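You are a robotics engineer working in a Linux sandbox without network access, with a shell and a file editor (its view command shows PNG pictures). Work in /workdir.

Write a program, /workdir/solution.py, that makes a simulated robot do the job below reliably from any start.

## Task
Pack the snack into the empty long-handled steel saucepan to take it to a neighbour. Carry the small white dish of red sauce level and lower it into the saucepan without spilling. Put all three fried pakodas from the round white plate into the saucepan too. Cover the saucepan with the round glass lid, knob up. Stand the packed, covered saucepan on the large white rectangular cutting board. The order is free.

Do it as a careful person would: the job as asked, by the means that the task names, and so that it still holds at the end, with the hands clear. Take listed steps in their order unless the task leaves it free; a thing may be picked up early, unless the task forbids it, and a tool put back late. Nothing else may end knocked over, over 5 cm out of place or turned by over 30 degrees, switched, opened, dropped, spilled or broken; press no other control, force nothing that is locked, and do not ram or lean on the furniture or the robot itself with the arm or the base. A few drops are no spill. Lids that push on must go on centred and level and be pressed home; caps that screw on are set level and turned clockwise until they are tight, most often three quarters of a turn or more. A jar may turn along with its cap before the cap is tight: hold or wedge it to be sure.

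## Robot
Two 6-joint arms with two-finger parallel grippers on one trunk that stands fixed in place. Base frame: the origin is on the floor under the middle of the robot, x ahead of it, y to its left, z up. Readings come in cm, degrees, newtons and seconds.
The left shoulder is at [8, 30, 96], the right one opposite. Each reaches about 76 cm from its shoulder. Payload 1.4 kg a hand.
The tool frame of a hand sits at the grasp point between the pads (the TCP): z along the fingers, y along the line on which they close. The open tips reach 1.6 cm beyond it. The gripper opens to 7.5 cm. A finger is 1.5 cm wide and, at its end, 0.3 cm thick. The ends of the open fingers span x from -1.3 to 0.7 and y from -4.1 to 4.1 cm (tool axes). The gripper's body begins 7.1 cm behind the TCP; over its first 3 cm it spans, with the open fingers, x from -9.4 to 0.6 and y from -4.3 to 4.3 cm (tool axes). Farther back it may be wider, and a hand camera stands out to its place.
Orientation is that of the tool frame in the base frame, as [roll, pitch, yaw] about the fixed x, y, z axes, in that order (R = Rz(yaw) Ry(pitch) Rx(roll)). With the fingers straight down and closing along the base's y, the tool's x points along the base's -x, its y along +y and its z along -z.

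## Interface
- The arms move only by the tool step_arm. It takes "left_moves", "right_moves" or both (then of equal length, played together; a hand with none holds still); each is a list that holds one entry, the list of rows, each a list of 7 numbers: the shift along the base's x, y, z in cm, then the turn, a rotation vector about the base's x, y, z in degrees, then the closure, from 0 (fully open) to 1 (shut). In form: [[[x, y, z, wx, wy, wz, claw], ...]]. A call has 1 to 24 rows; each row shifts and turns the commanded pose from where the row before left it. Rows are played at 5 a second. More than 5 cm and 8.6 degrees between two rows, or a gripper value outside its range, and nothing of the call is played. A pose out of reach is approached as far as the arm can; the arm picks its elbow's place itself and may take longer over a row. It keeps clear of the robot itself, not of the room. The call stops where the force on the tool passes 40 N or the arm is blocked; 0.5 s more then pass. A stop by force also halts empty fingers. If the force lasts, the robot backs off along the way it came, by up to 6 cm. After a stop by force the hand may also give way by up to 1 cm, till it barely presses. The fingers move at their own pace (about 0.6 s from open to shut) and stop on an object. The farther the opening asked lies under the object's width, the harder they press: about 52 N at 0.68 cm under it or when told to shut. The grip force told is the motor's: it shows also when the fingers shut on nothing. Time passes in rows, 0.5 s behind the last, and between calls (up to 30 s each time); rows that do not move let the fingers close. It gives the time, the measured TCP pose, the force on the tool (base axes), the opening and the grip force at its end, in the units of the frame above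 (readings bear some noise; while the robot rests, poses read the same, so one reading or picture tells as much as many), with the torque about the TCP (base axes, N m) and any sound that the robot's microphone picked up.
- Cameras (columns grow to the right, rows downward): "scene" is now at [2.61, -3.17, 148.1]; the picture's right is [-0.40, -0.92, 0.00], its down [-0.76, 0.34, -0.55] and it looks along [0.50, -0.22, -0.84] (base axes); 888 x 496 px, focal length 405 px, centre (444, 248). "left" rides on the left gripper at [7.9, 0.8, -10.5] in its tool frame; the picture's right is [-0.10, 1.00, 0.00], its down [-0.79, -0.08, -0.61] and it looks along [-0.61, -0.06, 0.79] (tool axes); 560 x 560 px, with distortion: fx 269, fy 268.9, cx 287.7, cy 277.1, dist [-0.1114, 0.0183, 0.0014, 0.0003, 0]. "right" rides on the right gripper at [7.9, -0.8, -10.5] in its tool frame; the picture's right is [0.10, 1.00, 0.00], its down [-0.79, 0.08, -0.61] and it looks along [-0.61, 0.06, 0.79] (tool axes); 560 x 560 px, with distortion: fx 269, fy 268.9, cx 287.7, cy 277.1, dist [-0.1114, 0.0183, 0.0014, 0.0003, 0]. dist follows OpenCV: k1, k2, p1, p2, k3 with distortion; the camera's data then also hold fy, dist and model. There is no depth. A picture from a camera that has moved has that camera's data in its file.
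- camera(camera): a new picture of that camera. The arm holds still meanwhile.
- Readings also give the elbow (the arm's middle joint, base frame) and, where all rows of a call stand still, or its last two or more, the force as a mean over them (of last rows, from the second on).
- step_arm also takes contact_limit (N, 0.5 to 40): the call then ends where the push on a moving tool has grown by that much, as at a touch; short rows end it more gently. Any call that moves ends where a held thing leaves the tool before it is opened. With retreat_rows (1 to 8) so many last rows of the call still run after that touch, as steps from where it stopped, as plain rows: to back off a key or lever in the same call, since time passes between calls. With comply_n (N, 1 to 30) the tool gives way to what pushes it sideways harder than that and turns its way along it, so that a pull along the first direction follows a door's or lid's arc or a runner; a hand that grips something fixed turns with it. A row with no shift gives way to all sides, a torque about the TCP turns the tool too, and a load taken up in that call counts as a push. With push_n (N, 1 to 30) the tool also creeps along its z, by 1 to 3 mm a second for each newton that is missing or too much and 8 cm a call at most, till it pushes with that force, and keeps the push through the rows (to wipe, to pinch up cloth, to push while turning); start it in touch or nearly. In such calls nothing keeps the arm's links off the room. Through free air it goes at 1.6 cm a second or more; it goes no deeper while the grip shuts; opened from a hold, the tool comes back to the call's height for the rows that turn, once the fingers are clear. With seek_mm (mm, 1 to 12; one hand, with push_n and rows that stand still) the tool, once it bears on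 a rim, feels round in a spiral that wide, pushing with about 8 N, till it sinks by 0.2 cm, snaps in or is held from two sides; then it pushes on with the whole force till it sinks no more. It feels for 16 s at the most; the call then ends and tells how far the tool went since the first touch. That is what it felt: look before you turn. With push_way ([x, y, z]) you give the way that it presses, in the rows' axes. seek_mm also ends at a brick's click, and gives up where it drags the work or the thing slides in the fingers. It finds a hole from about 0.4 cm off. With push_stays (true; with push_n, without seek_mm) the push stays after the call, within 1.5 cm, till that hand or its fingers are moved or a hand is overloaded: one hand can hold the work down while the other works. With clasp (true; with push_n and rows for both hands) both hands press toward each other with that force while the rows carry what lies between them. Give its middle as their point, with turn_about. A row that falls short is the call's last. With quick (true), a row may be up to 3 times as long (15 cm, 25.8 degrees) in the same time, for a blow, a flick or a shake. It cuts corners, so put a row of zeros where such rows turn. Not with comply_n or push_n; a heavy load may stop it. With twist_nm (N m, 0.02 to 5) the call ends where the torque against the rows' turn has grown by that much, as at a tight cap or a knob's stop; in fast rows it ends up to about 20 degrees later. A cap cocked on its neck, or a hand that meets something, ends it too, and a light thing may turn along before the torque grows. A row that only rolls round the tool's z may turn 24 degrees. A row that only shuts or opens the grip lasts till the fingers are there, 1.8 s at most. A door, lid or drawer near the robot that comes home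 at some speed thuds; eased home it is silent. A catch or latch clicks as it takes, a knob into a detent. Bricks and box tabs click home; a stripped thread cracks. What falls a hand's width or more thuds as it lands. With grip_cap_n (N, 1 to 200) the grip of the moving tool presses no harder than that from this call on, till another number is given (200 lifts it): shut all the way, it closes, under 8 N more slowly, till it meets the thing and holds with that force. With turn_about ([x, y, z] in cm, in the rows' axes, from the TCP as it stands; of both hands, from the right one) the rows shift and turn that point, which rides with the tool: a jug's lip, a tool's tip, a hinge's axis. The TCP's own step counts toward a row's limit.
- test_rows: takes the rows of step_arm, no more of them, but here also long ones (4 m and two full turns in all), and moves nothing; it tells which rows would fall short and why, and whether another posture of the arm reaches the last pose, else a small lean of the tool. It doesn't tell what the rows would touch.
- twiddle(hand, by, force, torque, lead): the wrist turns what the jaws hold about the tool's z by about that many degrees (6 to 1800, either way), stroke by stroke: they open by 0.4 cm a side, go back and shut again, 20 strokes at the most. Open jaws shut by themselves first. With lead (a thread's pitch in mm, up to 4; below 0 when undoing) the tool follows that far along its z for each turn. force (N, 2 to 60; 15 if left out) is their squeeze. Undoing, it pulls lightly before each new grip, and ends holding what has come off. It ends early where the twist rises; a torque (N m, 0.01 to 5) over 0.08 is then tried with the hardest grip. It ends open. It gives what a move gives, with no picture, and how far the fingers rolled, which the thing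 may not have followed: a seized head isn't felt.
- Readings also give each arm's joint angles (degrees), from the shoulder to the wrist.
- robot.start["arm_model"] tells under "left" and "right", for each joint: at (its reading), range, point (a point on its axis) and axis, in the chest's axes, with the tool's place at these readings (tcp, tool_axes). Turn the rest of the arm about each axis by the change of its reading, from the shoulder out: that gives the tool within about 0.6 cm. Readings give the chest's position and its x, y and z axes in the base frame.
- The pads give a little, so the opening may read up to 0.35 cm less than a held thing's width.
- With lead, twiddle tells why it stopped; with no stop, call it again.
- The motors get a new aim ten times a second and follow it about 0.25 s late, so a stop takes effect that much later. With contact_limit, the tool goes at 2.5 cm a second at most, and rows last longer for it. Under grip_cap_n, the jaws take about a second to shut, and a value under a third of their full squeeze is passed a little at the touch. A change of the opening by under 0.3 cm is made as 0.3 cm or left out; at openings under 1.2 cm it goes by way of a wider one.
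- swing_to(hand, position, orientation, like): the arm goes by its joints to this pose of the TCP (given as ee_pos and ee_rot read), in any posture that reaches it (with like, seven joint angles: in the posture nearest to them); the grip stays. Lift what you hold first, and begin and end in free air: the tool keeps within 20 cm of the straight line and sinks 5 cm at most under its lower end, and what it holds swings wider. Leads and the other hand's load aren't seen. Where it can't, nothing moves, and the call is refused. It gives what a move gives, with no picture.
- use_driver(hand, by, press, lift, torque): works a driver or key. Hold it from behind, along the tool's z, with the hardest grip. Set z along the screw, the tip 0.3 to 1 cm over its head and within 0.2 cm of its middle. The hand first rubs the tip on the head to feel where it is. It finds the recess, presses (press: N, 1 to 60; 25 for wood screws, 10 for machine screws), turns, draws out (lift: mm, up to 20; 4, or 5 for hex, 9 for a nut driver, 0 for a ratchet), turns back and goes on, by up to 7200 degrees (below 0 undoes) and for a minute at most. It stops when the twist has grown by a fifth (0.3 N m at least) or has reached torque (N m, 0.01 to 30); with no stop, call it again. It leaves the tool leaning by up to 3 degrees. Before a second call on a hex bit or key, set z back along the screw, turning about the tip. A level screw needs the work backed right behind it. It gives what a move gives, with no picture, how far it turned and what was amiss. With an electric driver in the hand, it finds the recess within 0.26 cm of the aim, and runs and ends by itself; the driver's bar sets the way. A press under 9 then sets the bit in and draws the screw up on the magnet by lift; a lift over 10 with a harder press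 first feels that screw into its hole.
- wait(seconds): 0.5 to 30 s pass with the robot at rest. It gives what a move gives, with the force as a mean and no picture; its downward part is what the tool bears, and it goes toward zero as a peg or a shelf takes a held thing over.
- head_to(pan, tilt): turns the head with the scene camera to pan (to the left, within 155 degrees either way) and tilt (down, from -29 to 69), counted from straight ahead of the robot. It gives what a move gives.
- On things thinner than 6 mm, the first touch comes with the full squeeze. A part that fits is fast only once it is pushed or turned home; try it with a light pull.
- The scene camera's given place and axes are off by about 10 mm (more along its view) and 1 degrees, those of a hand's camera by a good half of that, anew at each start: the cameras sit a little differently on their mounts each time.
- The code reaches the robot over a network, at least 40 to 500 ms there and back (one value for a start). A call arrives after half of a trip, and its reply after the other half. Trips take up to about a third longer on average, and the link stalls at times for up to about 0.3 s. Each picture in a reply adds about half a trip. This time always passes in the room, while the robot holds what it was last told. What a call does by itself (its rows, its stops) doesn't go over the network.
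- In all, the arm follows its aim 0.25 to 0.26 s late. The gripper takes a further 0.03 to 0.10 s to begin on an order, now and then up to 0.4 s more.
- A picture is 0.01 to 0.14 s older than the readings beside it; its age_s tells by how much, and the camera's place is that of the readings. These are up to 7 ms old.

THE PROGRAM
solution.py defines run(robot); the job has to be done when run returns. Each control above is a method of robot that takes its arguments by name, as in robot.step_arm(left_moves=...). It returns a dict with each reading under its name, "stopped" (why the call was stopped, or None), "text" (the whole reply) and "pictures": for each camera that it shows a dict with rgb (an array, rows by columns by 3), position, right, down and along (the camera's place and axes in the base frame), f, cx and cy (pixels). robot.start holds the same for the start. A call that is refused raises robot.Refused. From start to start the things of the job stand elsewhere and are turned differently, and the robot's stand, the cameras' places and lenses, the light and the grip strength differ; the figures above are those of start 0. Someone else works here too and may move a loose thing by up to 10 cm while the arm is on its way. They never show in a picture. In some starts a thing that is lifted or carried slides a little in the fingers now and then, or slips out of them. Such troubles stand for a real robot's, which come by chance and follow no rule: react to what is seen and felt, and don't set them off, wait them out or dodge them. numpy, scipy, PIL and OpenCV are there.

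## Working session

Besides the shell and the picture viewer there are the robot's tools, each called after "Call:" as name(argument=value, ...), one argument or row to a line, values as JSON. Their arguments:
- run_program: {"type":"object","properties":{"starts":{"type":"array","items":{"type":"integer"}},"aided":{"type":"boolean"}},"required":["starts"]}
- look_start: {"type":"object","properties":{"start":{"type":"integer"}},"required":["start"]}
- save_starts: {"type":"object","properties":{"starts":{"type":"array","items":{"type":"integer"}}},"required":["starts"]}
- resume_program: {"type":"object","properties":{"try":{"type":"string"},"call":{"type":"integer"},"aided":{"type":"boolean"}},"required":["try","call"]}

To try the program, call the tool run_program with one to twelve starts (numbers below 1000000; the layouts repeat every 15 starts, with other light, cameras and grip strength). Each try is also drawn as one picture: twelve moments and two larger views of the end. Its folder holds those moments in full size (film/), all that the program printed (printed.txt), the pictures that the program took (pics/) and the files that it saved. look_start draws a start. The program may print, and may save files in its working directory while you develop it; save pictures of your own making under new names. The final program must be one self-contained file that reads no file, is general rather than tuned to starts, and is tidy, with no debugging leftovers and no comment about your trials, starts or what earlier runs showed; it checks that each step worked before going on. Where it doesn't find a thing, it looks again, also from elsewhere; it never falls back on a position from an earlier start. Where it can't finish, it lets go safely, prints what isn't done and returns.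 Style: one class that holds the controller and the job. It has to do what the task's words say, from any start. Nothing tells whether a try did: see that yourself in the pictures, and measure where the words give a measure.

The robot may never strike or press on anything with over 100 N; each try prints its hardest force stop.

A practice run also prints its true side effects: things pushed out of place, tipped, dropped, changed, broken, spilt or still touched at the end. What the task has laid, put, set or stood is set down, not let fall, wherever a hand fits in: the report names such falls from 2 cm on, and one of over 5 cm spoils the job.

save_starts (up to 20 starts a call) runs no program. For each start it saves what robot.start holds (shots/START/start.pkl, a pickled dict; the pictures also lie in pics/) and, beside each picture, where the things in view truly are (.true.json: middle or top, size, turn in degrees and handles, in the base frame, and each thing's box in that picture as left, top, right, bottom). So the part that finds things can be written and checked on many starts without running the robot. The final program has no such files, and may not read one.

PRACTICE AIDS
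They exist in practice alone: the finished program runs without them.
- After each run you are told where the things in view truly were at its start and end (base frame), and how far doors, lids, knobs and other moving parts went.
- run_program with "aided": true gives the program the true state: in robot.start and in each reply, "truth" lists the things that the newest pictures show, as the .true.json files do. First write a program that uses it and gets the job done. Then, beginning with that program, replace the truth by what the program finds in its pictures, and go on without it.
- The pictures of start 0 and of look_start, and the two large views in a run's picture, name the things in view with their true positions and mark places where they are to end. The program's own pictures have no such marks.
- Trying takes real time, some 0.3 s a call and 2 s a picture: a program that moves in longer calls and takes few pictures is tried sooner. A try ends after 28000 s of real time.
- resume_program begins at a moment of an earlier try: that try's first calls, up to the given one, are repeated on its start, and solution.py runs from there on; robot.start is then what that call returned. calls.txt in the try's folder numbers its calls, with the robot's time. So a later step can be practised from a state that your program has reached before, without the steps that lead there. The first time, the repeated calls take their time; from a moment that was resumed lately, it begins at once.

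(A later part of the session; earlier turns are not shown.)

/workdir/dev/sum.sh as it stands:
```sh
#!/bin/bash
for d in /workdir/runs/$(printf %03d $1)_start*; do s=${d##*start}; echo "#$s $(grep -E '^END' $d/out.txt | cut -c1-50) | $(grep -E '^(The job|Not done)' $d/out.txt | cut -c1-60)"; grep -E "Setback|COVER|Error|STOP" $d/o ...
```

Call:
run_program(
  starts=[26,30,7,12,14,17,20,23,27,33,39,41],
  aided=true,
)

```text
start 26: the program ran to its end; ended at 591 s after 235 calls; force stops 0; side effects: none; picture: runs/023_start26/film.png
truly, at the start (base frame, cm): dip dish middle [62.0, 14.0, 88.5], turned -90.0 degrees; saucepan middle [55.3, 5.0, 91.9], turned 0.0 degrees; pakoda middle [49.0, 35.3, 88.9], turned -90.0 degrees; pakoda middle [49.0, 27.3, 88.8], turned -90.0 degrees; pakoda middle [55.5, 31.3, 88.9], turned -90.0 degrees; saucepan lid middle [48.5, -41.4, 89.9], turned 2.0 degrees; board top [72.0, -15.1, 88.1], turned -90.0 degrees; side plate middle [51.5, 31.3, 88.0], turned -90.0 degrees; top drawer middle [60.2, -7.0, 75.2], slid to 0.0 (shut 0.0, open 47.5); plastic board middle [72.0, -15.1, 87.5], turned -90.0 degrees
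truly, at the end (base frame, cm): dip dish middle [44.5, 1.6, 89.0], turned -107.0 degrees; saucepan middle [52.3, -0.7, 91.9], turned -43.0 degrees; pakoda middle [41.0, 8.4, 88.8], turned -110.0 degrees; pakoda middle [39.9, 5.0, 88.7], turned 131.0 degrees; pakoda middle [43.9, 7.3, 88.7], turned -148.0 degrees; saucepan lid middle [48.5, -41.4, 89.9], turned 2.0 degrees; board top [72.0, -15.1, 88.1], turned -90.0 degrees; side plate middle [51.6, 31.3, 88.0], turned -91.0 degrees
truly, parts that move: top drawer slides from 0 (shut) to 475 (open) mm: 0 at the start, 0 to 0 on the way, 0 at the end; kitchen scale tare button slides from 0 (shut) to 2 (open) mm: -0 at the start, -0 to -0 on the way, -0 at the end; second drawer slides from 0 (shut) to 475 (open) mm: 0 at the start, 0 to 0 on the way, 0 at the end; third drawer slides from 0 (shut) to 475 (open) mm: 0 at the start, 0 to 0 on the way, 0 at the end

start 30: the program ran to its end; ended at 408 s after 205 calls; force stops 0; side effects: none; picture: runs/023_start30/film.png
truly, at the start (base frame, cm): dip dish middle [62.0, 4.0, 88.5], turned -90.0 degrees; saucepan middle [37.2, -6.0, 91.9], turned 172.0 degrees; pakoda middle [49.0, 25.3, 88.9], turned -90.0 degrees; pakoda middle [49.0, 17.3, 88.8], turned -90.0 degrees; pakoda middle [55.5, 21.3, 88.9], turned -90.0 degrees; saucepan lid middle [45.6, -46.4, 89.9], turned -20.0 degrees; board top [72.0, -25.1, 88.1], turned -90.0 degrees; side plate middle [51.5, 21.3, 88.0], turned -90.0 degrees; top drawer middle [60.2, -17.0, 75.2], slid to 0.0 (shut 0.0, open 47.5); plastic board middle [72.0, -25.1, 87.5], turned -90.0 degrees; second drawer middle [60.2, -17.0, 61.4], slid to 0.0 (shut 0.0, open 47.5)
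truly, at the end (base frame, cm): dip dish middle [69.3, -32.6, 90.1], turned -115.0 degrees; saucepan middle [64.6, -36.7, 93.0], turned -123.0 degrees; pakoda middle [71.5, -26.0, 89.9], turned -34.0 degrees; pakoda middle [66.2, -24.2, 89.8], turned 168.0 degrees; pakoda middle [68.7, -25.3, 90.5], turned 110.0 degrees; saucepan lid middle [69.3, -29.7, 99.7], turned -4.0 degrees; board top [72.0, -25.1, 88.1], turned -90.0 degrees
truly, parts that move: top drawer slides from 0 (shut) to 475 (open) mm: 0 at the start, 0 to 0 on the way, 0 at the end; second drawer slides from 0 (shut) to 475 (open) mm: 0 at the start, 0 to 0 on the way, 0 at the end; kitchen scale tare button slides from 0 (shut) to 2 (open) mm: -0 at the start, -0 to -0 on the way, -0 at the end

start 7: the program ran to its end; ended at 626 s after 313 calls; force stops 0; side effects: none; picture: runs/023_start7/film.png
truly, at the start (base frame, cm): dip dish middle [62.0, -1.0, 88.5], turned -90.0 degrees; saucepan middle [55.3, -10.0, 91.9], turned 0.0 degrees; pakoda middle [49.0, 20.3, 88.9], turned -90.0 degrees; pakoda middle [49.0, 12.3, 88.8], turned -90.0 degrees; pakoda middle [55.5, 16.3, 88.9], turned -90.0 degrees; saucepan lid middle [45.0, -50.6, 89.9], turned -109.0 degrees; board top [72.0, -30.1, 88.1], turned -90.0 degrees; side plate middle [51.5, 16.3, 88.0], turned -90.0 degrees; top drawer middle [60.2, -22.0, 75.2], slid to 0.0 (shut 0.0, open 47.5); second drawer middle [60.2, -22.0, 61.4], slid to 0.0 (shut 0.0, open 47.5); plastic board middle [72.0, -30.1, 87.5], turned -90.0 degrees
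truly, at the end (base frame, cm): dip dish middle [72.8, -28.9, 90.1], turned -129.0 degrees; saucepan middle [72.2, -37.3, 93.0], turned -70.0 degrees; pakoda middle [66.6, -34.1, 89.9], turned 56.0 degrees; pakoda middle [64.1, -32.0, 89.8], turned -176.0 degrees; pakoda middle [65.5, -29.1, 89.8], turned -67.0 degrees; saucepan lid middle [69.5, -29.4, 99.7], turned -101.0 degrees; board top [72.0, -30.1, 88.1], turned -90.0 degrees
truly, parts that move: top drawer slides from 0 (shut) to 475 (open) mm: 0 at the start, 0 to 0 on the way, 0 at the end; second drawer slides from 0 (shut) to 475 (open) mm: 0 at the start, 0 to 0 on the way, 0 at the end; kitchen scale tare button slides from 0 (shut) to 2 (open) mm: -0 at the start, -0 to -0 on the way, -0 at the end

start 12: the program ran to its end; ended at 452 s after 240 calls; force stops 0; side effects: none; picture: runs/023_start12/film.png
truly, at the start (base frame, cm): dip dish middle [62.0, -1.0, 88.5], turned -90.0 degrees; saucepan middle [36.6, -10.0, 91.9], turned -168.0 degrees; pakoda middle [49.0, 20.3, 88.9], turned -90.0 degrees; pakoda middle [49.0, 12.3, 88.8], turned -90.0 degrees; pakoda middle [55.5, 16.3, 88.9], turned -90.0 degrees; saucepan lid middle [48.1, -43.3, 89.9], turned 175.0 degrees; board top [72.0, -30.1, 88.1], turned -90.0 degrees; side plate middle [51.5, 16.3, 88.0], turned -90.0 degrees; top drawer middle [60.2, -22.0, 75.2], slid to 0.0 (shut 0.0, open 47.5); second drawer middle [60.2, -22.0, 61.4], slid to 0.0 (shut 0.0, open 47.5); plastic board middle [72.0, -30.1, 87.5], turned -90.0 degrees
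truly, at the end (base frame, cm): dip dish middle [66.2, -30.0, 90.1], turned -176.0 degrees; saucepan middle [64.2, -23.4, 93.0], turned 128.0 degrees; pakoda middle [74.8, -32.3, 89.9], turned -131.0 degrees; pakoda middle [74.0, -29.2, 89.8], turned 30.0 degrees; pakoda middle [71.7, -35.5, 89.8], turned 141.0 degrees; saucepan lid middle [69.5, -29.9, 99.6], turned 175.0 degrees; board top [72.0, -30.1, 88.1], turned -90.0 degrees
truly, parts that move: top drawer slides from 0 (shut) to 475 (open) mm: 0 at the start, 0 to 0 on the way, 0 at the end; second drawer slides from 0 (shut) to 475 (open) mm: 0 at the start, 0 to 0 on the way, 0 at the end; kitchen scale tare button slides from 0 (shut) to 2 (open) mm: -0 at the start, -0 to -0 on the way, -0 at the end; tap lever turns from 0 (shut) to 40 (open) degrees: 0 at the start, 0 to 0 on the way, 0 at the end

start 14: the program ran to its end; ended at 470 s after 240 calls; force stops 0; side effects: none; picture: runs/023_start14/film.png
truly, at the start (base frame, cm): dip dish middle [70.8, 15.4, 88.5], turned 86.0 degrees; saucepan middle [37.5, -2.9, 91.9], turned 150.0 degrees; pakoda middle [49.0, 30.3, 88.9], turned -90.0 degrees; pakoda middle [49.0, 22.3, 88.8], turned -90.0 degrees; pakoda middle [55.5, 26.3, 88.9], turned -90.0 degrees; saucepan lid middle [44.7, -33.7, 89.9], turned 84.0 degrees; board top [72.0, -20.1, 88.1], turned -90.0 degrees; side plate middle [51.5, 26.3, 88.0], turned -90.0 degrees; top drawer middle [60.2, -12.0, 75.2], slid to 0.0 (shut 0.0, open 47.5); plastic board middle [72.0, -20.1, 87.5], turned -90.0 degrees; second drawer middle [60.2, -12.0, 61.4], slid to 0.0 (shut 0.0, open 47.5)
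truly, at the end (base frame, cm): dip dish middle [66.3, -29.0, 90.1], turned -21.0 degrees; saucepan middle [64.2, -22.5, 93.0], turned 130.0 degrees; pakoda middle [74.5, -28.5, 89.9], turned -135.0 degrees; pakoda middle [72.6, -32.6, 89.8], turned 143.0 degrees; pakoda middle [68.1, -35.0, 89.8], turned 164.0 degrees; saucepan lid middle [69.5, -28.8, 99.6], turned 99.0 degrees; board top [72.0, -20.1, 88.1], turned -90.0 degrees
truly, parts that move: top drawer slides from 0 (shut) to 475 (open) mm: 0 at the start, 0 to 0 on the way, 0 at the end; second drawer slides from 0 (shut) to 475 (open) mm: 0 at the start, 0 to 0 on the way, 0 at the end; kitchen scale tare button slides from 0 (shut) to 2 (open) mm: -0 at the start, -0 to -0 on the way, -0 at the end; third drawer slides from 0 (shut) to 475 (open) mm: 0 at the start, 0 to 0 on the way, 0 at the end

start 17: the program ran to its end; ended at 444 s after 262 calls; force stops 0; side effects: none; picture: runs/023_start17/film.png
truly, at the start (base frame, cm): dip dish middle [67.0, 9.0, 88.5], turned -90.0 degrees; saucepan middle [48.5, -5.3, 91.9], turned -101.0 degrees; pakoda middle [54.0, 30.3, 88.9], turned -90.0 degrees; pakoda middle [54.0, 22.3, 88.8], turned -90.0 degrees; pakoda middle [60.5, 26.3, 88.9], turned -90.0 degrees; saucepan lid middle [51.0, -45.1, 89.9], turned -86.0 degrees; board top [77.0, -20.1, 88.1], turned -90.0 degrees; side plate middle [56.5, 26.3, 88.0], turned -90.0 degrees; top drawer middle [65.2, -12.0, 75.2], slid to 0.0 (shut 0.0, open 47.5); plastic board middle [77.0, -20.1, 87.5], turned -90.0 degrees; second drawer middle [65.2, -12.0, 61.4], slid to 0.0 (shut 0.0, open 47.5)
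truly, at the end (base frame, cm): dip dish middle [76.1, -24.4, 90.1], turned -141.0 degrees; saucepan middle [71.3, -33.4, 93.0], turned -104.0 degrees; pakoda middle [67.2, -25.7, 89.9], turned -20.0 degrees; pakoda middle [69.4, -28.5, 89.8], turned -155.0 degrees; pakoda middle [74.6, -30.3, 89.8], turned -67.0 degrees; saucepan lid middle [73.3, -25.2, 99.6], turned -63.0 degrees
truly, parts that move: top drawer slides from 0 (shut) to 475 (open) mm: 0 at the start, 0 to 0 on the way, 0 at the end; second drawer slides from 0 (shut) to 475 (open) mm: 0 at the start, 0 to 0 on the way, 0 at the end; kitchen scale tare button slides from 0 (shut) to 2 (open) mm: -0 at the start, -0 to -0 on the way, -0 at the end

start 20: the program ran to its end; ended at 439 s after 243 calls; force stops 0; side effects: none; picture: runs/023_start20/film.png
truly, at the start (base frame, cm): dip dish middle [62.0, 4.0, 88.5], turned -90.0 degrees; saucepan middle [55.3, -5.0, 91.9], turned 0.0 degrees; pakoda middle [49.0, 25.3, 88.9], turned -90.0 degrees; pakoda middle [49.0, 17.3, 88.8], turned -90.0 degrees; pakoda middle [55.5, 21.3, 88.9], turned -90.0 degrees; saucepan lid middle [43.8, -36.3, 89.9], turned -167.0 degrees; board top [72.0, -25.1, 88.1], turned -90.0 degrees; side plate middle [51.5, 21.3, 88.0], turned -90.0 degrees; top drawer middle [60.2, -17.0, 75.2], slid to 0.0 (shut 0.0, open 47.5); plastic board middle [72.0, -25.1, 87.5], turned -90.0 degrees; second drawer middle [60.2, -17.0, 61.4], slid to 0.0 (shut 0.0, open 47.5)
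truly, at the end (base frame, cm): dip dish middle [71.7, -27.7, 90.1], turned -136.0 degrees; saucepan middle [72.4, -35.6, 93.0], turned -63.0 degrees; pakoda middle [63.3, -25.5, 89.9], turned -29.0 degrees; pakoda middle [63.2, -29.1, 89.8], turned -150.0 degrees; pakoda middle [66.4, -33.7, 89.8], turned -32.0 degrees; saucepan lid middle [68.7, -28.1, 99.6], turned -135.0 degrees; board top [72.0, -25.1, 88.1], turned -90.0 degrees
truly, parts that move: top drawer slides from 0 (shut) to 475 (open) mm: 0 at the start, 0 to 0 on the way, 0 at the end; second drawer slides from 0 (shut) to 475 (open) mm: 0 at the start, 0 to 0 on the way, 0 at the end; kitchen scale tare button slides from 0 (shut) to 2 (open) mm: -0 at the start, -0 to -0 on the way, -0 at the end

start 23: the program ran to its end; ended at 403 s after 231 calls; force stops 0; side effects: none; picture: runs/023_start23/film.png
truly, at the start (base frame, cm): dip dish middle [68.4, 10.1, 88.5], turned -82.0 degrees; saucepan middle [55.3, -5.0, 91.9], turned 0.0 degrees; pakoda middle [49.0, 25.3, 88.9], turned -90.0 degrees; pakoda middle [49.0, 17.3, 88.8], turned -90.0 degrees; pakoda middle [55.5, 21.3, 88.9], turned -90.0 degrees; saucepan lid middle [45.7, -47.8, 89.9], turned 4.0 degrees; board top [72.0, -25.1, 88.1], turned -90.0 degrees; side plate middle [51.5, 21.3, 88.0], turned -90.0 degrees; top drawer middle [60.2, -17.0, 75.2], slid to 0.0 (shut 0.0, open 47.5); plastic board middle [72.0, -25.1, 87.5], turned -90.0 degrees; second drawer middle [60.2, -17.0, 61.4], slid to 0.0 (shut 0.0, open 47.5)
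truly, at the end (base frame, cm): dip dish middle [72.6, -28.7, 90.1], turned -127.0 degrees; saucepan middle [72.3, -37.8, 93.0], turned -72.0 degrees; pakoda middle [64.7, -29.6, 89.9], turned -37.0 degrees; pakoda middle [66.5, -33.1, 89.8], turned -119.0 degrees; pakoda middle [70.0, -35.9, 89.8], turned 8.0 degrees; saucepan lid middle [69.7, -29.9, 99.6], turned 12.0 degrees
truly, parts that move: top drawer slides from 0 (shut) to 475 (open) mm: 0 at the start, 0 to 0 on the way, 0 at the end; second drawer slides from 0 (shut) to 475 (open) mm: 0 at the start, 0 to 0 on the way, 0 at the end; kitchen scale tare button slides from 0 (shut) to 2 (open) mm: -0 at the start, -0 to -0 on the way, -0 at the end

start 27: the program ran to its end; ended at 629 s after 290 calls; force stops 0; side effects: none; picture: runs/023_start27/film.png
truly, at the start (base frame, cm): dip dish middle [62.0, -1.0, 88.5], turned -90.0 degrees; saucepan middle [36.6, -10.0, 91.9], turned -168.0 degrees; pakoda middle [49.0, 20.3, 88.9], turned -90.0 degrees; pakoda middle [49.0, 12.3, 88.8], turned -90.0 degrees; pakoda middle [55.5, 16.3, 88.9], turned -90.0 degrees; saucepan lid middle [48.1, -43.3, 89.9], turned 175.0 degrees; board top [72.0, -30.1, 88.1], turned -90.0 degrees; side plate middle [51.5, 16.3, 88.0], turned -90.0 degrees; top drawer middle [60.2, -22.0, 75.2], slid to 0.0 (shut 0.0, open 47.5); second drawer middle [60.2, -22.0, 61.4], slid to 0.0 (shut 0.0, open 47.5); plastic board middle [72.0, -30.1, 87.5], turned -90.0 degrees
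truly, at the end (base frame, cm): dip dish middle [71.0, -32.9, 90.1], turned -70.0 degrees; saucepan middle [65.5, -37.1, 93.0], turned -120.0 degrees; pakoda middle [70.4, -23.9, 89.9], turned -25.0 degrees; pakoda middle [68.9, -27.6, 90.0], turned 131.0 degrees; pakoda middle [72.3, -26.7, 89.6], turned -99.0 degrees; saucepan lid middle [69.7, -29.8, 99.7], turned 179.0 degrees; board top [72.0, -30.1, 88.1], turned -90.0 degrees
truly, parts that move: top drawer slides from 0 (shut) to 475 (open) mm: 0 at the start, 0 to 0 on the way, 0 at the end; second drawer slides from 0 (shut) to 475 (open) mm: 0 at the start, 0 to 0 on the way, 0 at the end; kitchen scale tare button slides from 0 (shut) to 2 (open) mm: -0 at the start, -0 to -0 on the way, -0 at the end; tap lever turns from 0 (shut) to 40 (open) degrees: 0 at the start, 0 to 0 on the way, 0 at the end

start 33: the program ran to its end; ended at 447 s after 266 calls; force stops 0; side effects: none; picture: runs/023_start33/film.png
truly, at the start (base frame, cm): dip dish middle [62.0, 4.0, 88.5], turned -90.0 degrees; saucepan middle [36.6, -9.9, 91.9], turned -163.0 degrees; pakoda middle [49.0, 25.3, 88.9], turned -90.0 degrees; pakoda middle [49.0, 17.3, 88.8], turned -90.0 degrees; pakoda middle [55.5, 21.3, 88.9], turned -90.0 degrees; saucepan lid middle [44.2, -48.5, 89.9], turned 84.0 degrees; board top [72.0, -25.1, 88.1], turned -90.0 degrees; side plate middle [51.5, 21.3, 88.0], turned -90.0 degrees; top drawer middle [60.2, -17.0, 75.2], slid to 0.0 (shut 0.0, open 47.5); plastic board middle [72.0, -25.1, 87.5], turned -90.0 degrees; second drawer middle [60.2, -17.0, 61.4], slid to 0.0 (shut 0.0, open 47.5)
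truly, at the end (base frame, cm): dip dish middle [72.1, -32.6, 90.1], turned 140.0 degrees; saucepan middle [65.2, -23.2, 93.0], turned 124.0 degrees; pakoda middle [68.2, -24.6, 89.9], turned -87.0 degrees; pakoda middle [65.2, -27.0, 89.8], turned 144.0 degrees; pakoda middle [65.9, -30.5, 89.8], turned -89.0 degrees; saucepan lid middle [69.8, -30.0, 99.7], turned 107.0 degrees; board top [72.0, -25.1, 88.1], turned -90.0 degrees
truly, parts that move: top drawer slides from 0 (shut) to 475 (open) mm: 0 at the start, 0 to 0 on the way, 0 at the end; second drawer slides from 0 (shut) to 475 (open) mm: 0 at the start, 0 to 0 on the way, 0 at the end; kitchen scale tare button slides from 0 (shut) to 2 (open) mm: -0 at the start, -0 to -0 on the way, -0 at the end

start 39: the program ran to its end; ended at 485 s after 254 calls; force stops 0; side effects: none; picture: runs/023_start39/film.png
truly, at the start (base frame, cm): dip dish middle [62.0, 4.0, 88.5], turned -90.0 degrees; saucepan middle [38.2, -8.6, 91.9], turned 178.0 degrees; pakoda middle [49.0, 25.3, 88.9], turned -90.0 degrees; pakoda middle [49.0, 17.3, 88.8], turned -90.0 degrees; pakoda middle [55.5, 21.3, 88.9], turned -90.0 degrees; saucepan lid middle [45.6, -34.1, 89.9], turned -104.0 degrees; board top [72.0, -25.1, 88.1], turned -90.0 degrees; side plate middle [51.5, 21.3, 88.0], turned -90.0 degrees; top drawer middle [60.2, -17.0, 75.2], slid to 0.0 (shut 0.0, open 47.5); plastic board middle [72.0, -25.1, 87.5], turned -90.0 degrees; second drawer middle [60.2, -17.0, 61.4], slid to 0.0 (shut 0.0, open 47.5)
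truly, at the end (base frame, cm): dip dish middle [71.6, -30.4, 90.1], turned -30.0 degrees; saucepan middle [64.3, -36.6, 93.0], turned -120.0 degrees; pakoda middle [65.3, -24.2, 89.9], turned -25.0 degrees; pakoda middle [64.7, -33.4, 89.5], turned -110.0 degrees; pakoda middle [69.9, -24.8, 89.8], turned -114.0 degrees; saucepan lid middle [68.4, -29.6, 99.7], turned -88.0 degrees; board top [72.0, -25.1, 88.1], turned -90.0 degrees
truly, parts that move: top drawer slides from 0 (shut) to 475 (open) mm: 0 at the start, 0 to 0 on the way, 0 at the end; second drawer slides from 0 (shut) to 475 (open) mm: 0 at the start, 0 to 0 on the way, 0 at the end; kitchen scale tare button slides from 0 (shut) to 2 (open) mm: -0 at the start, -0 to -0 on the way, -0 at the end

start 41: the program ran to its end; ended at 602 s after 302 calls; force stops 0; side effects: none; picture: runs/023_start41/film.png
truly, at the start (base frame, cm): dip dish middle [62.0, 14.0, 88.5], turned -90.0 degrees; saucepan middle [55.3, 5.0, 91.9], turned 0.0 degrees; pakoda middle [49.0, 35.3, 88.9], turned -90.0 degrees; pakoda middle [49.0, 27.3, 88.8], turned -90.0 degrees; pakoda middle [55.5, 31.3, 88.9], turned -90.0 degrees; saucepan lid middle [48.5, -41.4, 89.9], turned 2.0 degrees; board top [72.0, -15.1, 88.1], turned -90.0 degrees; side plate middle [51.5, 31.3, 88.0], turned -90.0 degrees; top drawer middle [60.2, -7.0, 75.2], slid to 0.0 (shut 0.0, open 47.5); plastic board middle [72.0, -15.1, 87.5], turned -90.0 degrees
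truly, at the end (base frame, cm): dip dish middle [45.5, 4.0, 89.0], turned -152.0 degrees; saucepan middle [53.9, 2.3, 91.9], turned -37.0 degrees; pakoda middle [52.6, 4.5, 88.8], turned -43.0 degrees; pakoda middle [41.0, 7.5, 88.7], turned -84.0 degrees; pakoda middle [50.6, 1.8, 88.7], turned -168.0 degrees; saucepan lid middle [48.5, -41.4, 89.9], turned 2.0 degrees; board top [72.0, -15.1, 88.1], turned -90.0 degrees; side plate middle [51.3, 31.3, 88.0], turned -92.0 degrees
truly, parts that move: top drawer slides from 0 (shut) to 475 (open) mm: 0 at the start, 0 to 0 on the way, 0 at the end; kitchen scale tare button slides from 0 (shut) to 2 (open) mm: -0 at the start, -0 to -0 on the way, -0 at the end; second drawer slides from 0 (shut) to 475 (open) mm: 0 at the start, 0 to 0 on the way, 0 at the end; tap lever turns from 0 (shut) to 40 (open) degrees: 0 at the start, 0 to 0 on the way, 0 at the end; third drawer slides from 0 (shut) to 475 (open) mm: 0 at the start, 0 to 0 on the way, 0 at the end
```

```bash
cd /workdir/dev; ./sum.sh 23 150 14
```

```text
#12 END 451.7 calls 240 pics 64 cpu 41.835156373 | The job is done.
 1 Setback: the pakoda isn't where it was
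 1 COVER [ 69.06 -30.78 97.92] tilt [-0. 0. 0.] base 8.822303745196214 off [ 0.09 -0.15 0.27]
#14 END 469.6 calls 240 pics 67 cpu 41.654969653 | The job is done.
 1 Setback: the pakoda isn't where it was
 1 COVER [ 69.31 -28.63 98.21] tilt [-0. -0. 0.] base 8.907495612166187 off [-0.02 -0.13 0.36]
#17 END 444.3 calls 262 pics 62 cpu 37.258441755 | The job is done.
 1 Setback: the fingers missed the pakoda
 1 COVER [ 72.87 -25.78 97.76] tilt [-0. 0. 0.] base 8.659231276676657 off [-0.03 0.04 0.11]
#20 END 439.3 calls 243 pics 61 cpu 44.999554263 | The job is done.
 1 COVER [ 69.28 -28.83 97.45] tilt [-0. -0. 0.] base 8.715812056079962 off [ 0.15 -0.04 0.17]
#23 END 402.9 calls 231 pics 59 cpu 41.895664253 | The job is done.
 1 COVER [ 69.92 -29.31 97.7 ] tilt [-0. 0. 0.] base 8.737808069144874 off [ 0.01 -0.06 0.19]
#26 END 590.4 calls 235 pics 47 cpu 49.26394279 | Not done: standing the saucepan on the board; covering the s
 1 STOP 50 9 (right hand): the arm was blocked; the commanded pose is now the measured one
 1 STOP 174 7 (right hand): the arm was blocked; the commanded pose is now the measured one
 1 STOP 175 18 (right hand): the arm was blocked; the commanded pose is now the measured one
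 1 STOP 176 19 (right hand): the arm was blocked; the commanded pose is now the measured one
 1 STOP 179 24 (right hand): the arm was blocked; the commanded pose is now the measured one
 1 STOP 181 5 (right hand): the arm was blocked; the commanded pose is now the measured one
 1 STOP 182 12 (right hand): the arm was blocked; the commanded pose is now the measured one
 1 Setback: the right hand was stopped on its way: 12 (right hand): the arm was blocked; the commanded pose is now the measured one
 1 STOP 183 24 (right hand): the arm was blocked; the commanded pose is now the measured one
 1 STOP 184 24 (right hand): the arm was blocked; the commanded pose is now the measured one
 1 STOP 185 18 (right hand): the arm was blocked; the commanded pose is now the measured one
 1 Setback: the right hand was stopped on its way: 18 (right hand): the arm was blocked; the commanded pose is now the measured one
 1 STOP 186 11 (right hand): the arm was blocked; the commanded pose is now the measured one
 1 STOP 187 11 (right hand): the arm was blocked; the commanded pose is now the measured one
#27 END 629.0 calls 290 pics 73 cpu 49.532252634 | The job is done.
 1 STOP 120 7 (left hand): the held thing left the tool; the commanded pose is now the measured one
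 1 Setback: the pakoda slipped out of the fingers
 1 Setback: the fingers missed the pakoda
 1 STOP 256 5 (right hand): the held thing left the tool; the commanded pose is now the measured one
 1 Setback: the lid slipped out of the fingers
 1 COVER [ 69.38 -30.74 97.95] tilt [ 0. -0. 0.] base 8.835027275378426 off [ 0.2 -0.11 0.29]
#30 END 408.1 calls 205 pics 55 cpu 40.119647264 | The job is done.
 1 COVER [ 68.58 -29.27 98.31] tilt [-0. -0. 0.] base 9.041018527560787 off [0.15 0.13 0.49]
#33 END 446.7 calls 266 pics 65 cpu 42.102838011 | The job is done.
 1 STOP 94 6 (left hand): the held thing left the tool; the commanded pose is now the measured one
 1 Setback: the pakoda slipped out of the fingers
 1 COVER [ 69.08 -30.71 97.96] tilt [ 0. -0. 0.] base 8.913365808700538 off [ 0.05 -0.12 0.36]
#39 END 484.7 calls 254 pics 64 cpu 42.49876955 | The job is done.
 1 COVER [ 68.47 -30.53 98.01] tilt [-0.23 -2.06 0. ] base 8.961999526408462 off [ 0.99 -0.11 0.41]
 1 COVER [ 68.45 -30.35 98.08] tilt [-0. -0. 0.] base 9.027130159600661 off [0.98 0.07 0.48]
 1 COVER [ 67.63 -30.48 97.94] tilt [-0. 0. 0.] base 8.888214087744693 off [ 0.16 -0.06 0.34]
#41 END 602.0 calls 302 pics 66 cpu 54.712236276 | Not done: standing the saucepan on the board; covering the s
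 1 STOP 50 8 (right hand): the arm was blocked; the commanded pose is now the measured one
 1 STOP 79 4 (left hand): the held thing left the tool; the commanded pose is now the measured one
 1 Setback: the pakoda slipped out of the fingers
 1 STOP 93 3 (left hand): the held thing left the tool; the commanded pose is now the measured one
 1 Setback: the fingers missed the pakoda
 1 Setback: the pakoda isn't where it was
 1 STOP 255 7 (right hand): the arm was blocked; the commanded pose is now the measured one
 1 STOP 256 17 (right hand): the arm was blocked; the commanded pose is now the measured one
 1 STOP 257 20 (right hand): the arm was blocked; the commanded pose is now the measured one
 1 STOP 261 19 (right hand): the arm was blocked; the commanded pose is now the measured one
 1 STOP 262 15 (right hand): the arm was blocked; the commanded pose is now the measured one
 1 STOP 263 15 (right hand): the arm was blocked; the commanded pose is now the measured one
 1 Setback: the right hand was stopped on its way: 15 (right hand): the arm was blocked; the commanded pose is now the measured one
 1 STOP 264 24 (right hand): the arm was blocked; the commanded pose is now the measured one
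#7 END 626.1 calls 313 pics 81 cpu 59.113030108000004 | The job is done.
 1 STOP 64 5 (left hand): the held thing left the tool; the commanded pose is now the measured one
 1 Setback: the pakoda slipped out of the fingers
 1 STOP 80 4 (left hand): the held thing left the tool; the commanded pose is now the measured one
 1 Setback: the pakoda slipped out of the fingers
 1 Setback: the fingers missed the pakoda
 1 STOP 189 7 (left hand): the held thing left the tool; the commanded pose is now the measured one
 1 Setback: the pakoda slipped out of the fingers
 1 COVER [ 69.26 -28.71 98.15] tilt [-0. -0. 0.] base 8.884417323497894 off [0.14 0.03 0.33]
```

```bash
cd /workdir/dev; cat o.sh; cat mv.py; grep -n "take pan" -A40 ../runs/023_start26/out.txt | cut -c1-200 | tail -120
```

```text
#!/bin/bash
# compact view of out.txt: o.sh RUN START
cat /workdir/runs/$(printf %03d $1)_start$2/out.txt | sed 's/ *true / T/; s/ yaw / y/; s/ grip / g/; s/  */ /g; s/\[ /[/g; s/pack_pakodas/pp/; s/bring_pan_near/bpn/; s/move short/ms/; s/check_place/cp/'| cut -c1-${3:-150}
import sys,pickle,numpy as np
np.set_printoptions(precision=2,suppress=True,linewidth=200)
sys.path.insert(0,'/workdir/dev')
run,start,a,b=map(int,sys.argv[1:5]);name=sys.argv[5] if len(sys.argv)>5 else None
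D=pickle.load(open(f'/workdir/runs/{run:03d}_start{start}/log.pkl','rb'))
for m in D['moves']:
    if a<=m['call']<=b:
        r=m['read'];kw=m['kw']
        for h in('left','right'):
            if h+'_moves' in kw:
                R=np.array(kw[h+'_moves'][0])
                print(m['call'],r['time_s'],h,'rows',len(R),'sum',R[:,:6].sum(0),'claw',round(R[-1,6],2),'| pos',r[h+'_ee_pos'],'gap',r[h+'_finger_gap'],'g',r[h+'_grasp_force'],'F',r[h+'_contact_force'],(r['stopped'] or '')[:60])
                if len(sys.argv)>6: print(R)
        if name:
            for t in r.get('truth') or []:
                if name in t['name']: print('       ',t['name'],t['centre'],t['yaw'],t['tilt'],t['foot_top_z'])
37:== take pan right
38-  pic 16 [33 68.8s] right pack_pakodas/bring_pan_near/take/grasp/look_at
39-      seen pan true [47.   5.  91.9] yaw 0.0 tilt 0 [87.0, 96.7]  err [-1.01  1.12]
40-[35 74.4s] move short 0.15 rot 0.0 right [52.02  0.49 99.97] gap 3.99 grip 0.1 F [-6.3, -1.7, -0.9]
41-  pic 17 [36 74.4s] right pack_pakodas/bring_pan_near/take/grasp/check_place
42-      seen pan true [47.   5.  91.9] yaw 0.0 tilt 0 [87.0, 96.7]  err [-1.05  0.63]
43-[40 82.0s] move short 0.16 rot 0.4 right [52.19 -0.   94.2 ] gap 3.99 grip 0.0 F [-3.9, -1.6, -0.8]
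44-[41 83.7s] gap (0, 60) right [52.28  0.05 94.26] gap 0.75 grip 50.9 F [0.24, 0.44, 0.11]
45-  pic 18 [42 83.7s] right pack_pakodas/bring_pan_near/take/lift
46-[45 90.6s] move short 0.93 rot 1.0 right [52.42  0.02 97.32] gap 0.75 grip 51.0 F [4.6, 2.0, -5.2]
47-       pan true [47.62  5.18 94.4 ] yaw -4.0 tilt 3 [88.7, 100.2]  
48-  pic 19 [46 90.6s] right pack_pakodas/bring_pan_near/take/lift
49-  pic 20 [47 90.6s] scene pack_pakodas/bring_pan_near/take/lift
50-== set_down pan ()
51-[49 96.7s] move short 0.37 rot 1.5 right [46.66 -2.2  98.46] gap 0.75 grip 50.6 F [2.7, 2.5, -5.0]
52-       pan true [46.93  5.27 95.4 ] yaw -44.0 tilt 1 [90.3, 100.4]  
53-   STOP 50 stopped in row 9 (right hand): the arm was blocked; the commanded pose is now the measured one
54-[51 101.5s] landed 0.14 [-0.52 -0.48  0.14] right [46.48 -2.76 94.48] gap 0.75 grip 51.4 F [-5.9, -3.8, 0.8]
55-       pan true [46.83  4.66 91.9 ] yaw -43.0 tilt 1 [86.8, 97.0]  
56-[52 103.1s] gap (3.35,) right [47.02 -2.28 95.06] gap 3.36 grip 0.1 F [-4.19, -3.03, -0.11]
57-      let go pan true [46.73  4.76 91.9 ] yaw -43.0 tilt 0 [87.0, 96.7]  err [-1.33  0.79]
58-  pic 21 [56 115.0s] left pack_pakodas/look_into_pan
59-      seen pan true [46.73  4.76 91.9 ] yaw -43.0 tilt 0 [87.0, 96.7]  err [-0.44 -0.22]
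60-      pakodas 0
61-== take pakoda left
62-  pic 22 [58 119.5s] left pack_pakodas/take/grasp/look_at
63-      pakodas 1 [48.74 27.09 89.08] err [-0.26 -0.21]
64-[60 123.9s] move short 0.22 rot 0.4 left [48.72 27.03 93.  ] gap 5.37 grip 0.0 F [-9.9, 0.2, -2.0]
65-  pic 23 [61 123.9s] left pack_pakodas/take/grasp/check_place
66-      pakodas 1 [48.72 26.95 89.08] err [-0.28 -0.35]
67-[62 126.5s] move short 0.13 rot 0.4 left [48.58 26.8  89.8 ] gap 5.37 grip 0.0 F [6.3, 0.4, 2.9]
68-[64 130.4s] gap (0, 3) left [48.49 26.78 89.78] gap 3.33 grip 3.4 F [4.0, 0.14, 2.13]
69-[65 132.1s] gap (5.4,) left [48.84 26.53 89.86] gap 5.43 grip 0.1 F [3.83, 0.08, 2.55]
70-  pic 24 [68 137.3s] left pack_pakodas/take/grasp/look_at
71-      pakodas 1 [48.65 27.15 89.08] err [-0.25 -0.25]
72-[70 141.0s] move short 0.24 rot 0.4 left [48.81 26.99 93.33] gap 5.43 grip 0.0 F [-5.5, -0.1, -1.7]
73-  pic 25 [71 141.0s] left pack_pakodas/take/grasp/check_place
74-      pakodas 1 [48.68 26.84 89.08] err [-0.22 -0.56]
75-[73 145.0s] move short 0.24 rot 0.6 left [48.8  26.64 89.9 ] gap 5.43 grip 0.1 F [1.5, 1.0, 2.6]
76-[75 149.4s] gap (0, 3) left [48.6  26.54 89.78] gap 2.79 grip 1.5 F [-3.76, 0.97, 0.47]
77-[77 153.0s] move short 0.16 rot 0.4 left [48.63 26.72 92.24] gap 2.79 grip 2.2 F [-0.1, -0.2, -2.5]
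--
168:== take pan right
169-  pic 42 [164 336.8s] right stand_on_board/take/grasp/look_at
170-      seen pan true [46.73  4.76 91.9 ] yaw -43.0 tilt 0 [87.0, 96.7]  err [-1.24  0.93]
171-[166 342.7s] move short 0.44 rot 0.4 right [38.43 10.33 99.4 ] gap 3.96 grip 0.0 F [0.6, 0.2, 1.4]
172-  pic 43 [167 342.7s] right stand_on_board/take/grasp/check_place
173-      seen pan true [46.73  4.76 91.9 ] yaw -43.0 tilt 0 [87.0, 96.7]  err [-1.51  0.9 ]
174-[169 347.8s] move short 0.13 rot 0.2 right [38.33 10.28 94.16] gap 3.96 grip 0.1 F [0.1, -0.4, 2.1]
175-[170 350.0s] gap (0, 60) right [38.35 10.26 94.16] gap 0.6 grip 51.4 F [0.24, -1.33, 1.97]
176-  pic 44 [171 350.0s] right stand_on_board/take/lift
177-   STOP 174 stopped in row 7 (right hand): the arm was blocked; the commanded pose is now the measured one
178-   STOP 175 stopped in row 18 (right hand): the arm was blocked; the commanded pose is now the measured one
179-   STOP 176 stopped in row 19 (right hand): the arm was blocked; the commanded pose is now the measured one
180-[176 367.9s] move short 3.90 rot 4.9 right [41.53 12.34 98.51] gap 0.57 grip 50.7 F [0.4, 0.4, -6.3]
181-       pan true [49.73  7.37 97.1 ] yaw -44.0 tilt 8 [90.1, 104.2]  
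182-  pic 45 [177 367.9s] right stand_on_board/take/lift
183-  pic 46 [178 367.9s] scene stand_on_board/take/lift
184-== set_down pan ('board',)
185-   STOP 179 stopped in row 24 (right hand): the arm was blocked; the commanded pose is now the measured one
186-   STOP 181 stopped in row 5 (right hand): the arm was blocked; the commanded pose is now the measured one
187-   STOP 182 stopped in row 12 (right hand): the arm was blocked; the commanded pose is now the measured one
188-Setback: the right hand was stopped on its way: stopped in row 12 (right hand): the arm was blocked; the commanded pose is now the measured one
189-   STOP 183 stopped in row 24 (right hand): the arm was blocked; the commanded pose is now the measured one
190-   STOP 184 stopped in row 24 (right hand): the arm was blocked; the commanded pose is now the measured one
191-   STOP 185 stopped in row 18 (right hand): the arm was blocked; the commanded pose is now the measured one
192-Setback: the right hand was stopped on its way: stopped in row 18 (right hand): the arm was blocked; the commanded pose is now the measured one
193-   STOP 186 stopped in row 11 (right hand): the arm was blocked; the commanded pose is now the measured one
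194-   STOP 187 stopped in row 11 (right hand): the arm was blocked; the commanded pose is now the measured one
195-   STOP 188 stopped in row 12 (right hand): the arm was blocked; the commanded pose is now the measured one
196-Setback: the right hand was stopped on its way: stopped in row 12 (right hand): the arm was blocked; the commanded pose is now the measured one
197-   STOP 189 stopped in row 12 (right hand): the arm was blocked; the commanded pose is now the measured one
198-   STOP 190 stopped in row 13 (right hand): the arm was blocked; the commanded pose is now the measured one
199-   STOP 191 stopped in row 12 (right hand): the arm was blocked; the commanded pose is now the measured one
200-Setback: the right hand was stopped on its way: stopped in row 12 (right hand): the arm was blocked; the commanded pose is now the measured one
201-   STOP 192 stopped in row 11 (right hand): the arm was blocked; the commanded pose is now the measured one
202-   STOP 193 stopped in row 11 (right hand): the arm was blocked; the commanded pose is now the measured one
203-   STOP 194 stopped in row 12 (right hand): the arm was blocked; the commanded pose is now the measured one
204-Setback: the right hand was stopped on its way: stopped in row 12 (right hand): the arm was blocked; the commanded pose is now the measured one
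205-   STOP 195 stopped in row 12 (right hand): the arm was blocked; the commanded pose is now the measured one
206-   STOP 196 stopped in row 12 (right hand): the arm was blocked; the commanded pose is now the measured one
207-   STOP 197 stopped in row 12 (right hand): the arm was blocked; the commanded pose is now the measured one
208-Setback: the right hand was stopped on its way: stopped in row 12 (right hand): the arm was blocked; the commanded pose is now the measured one
```

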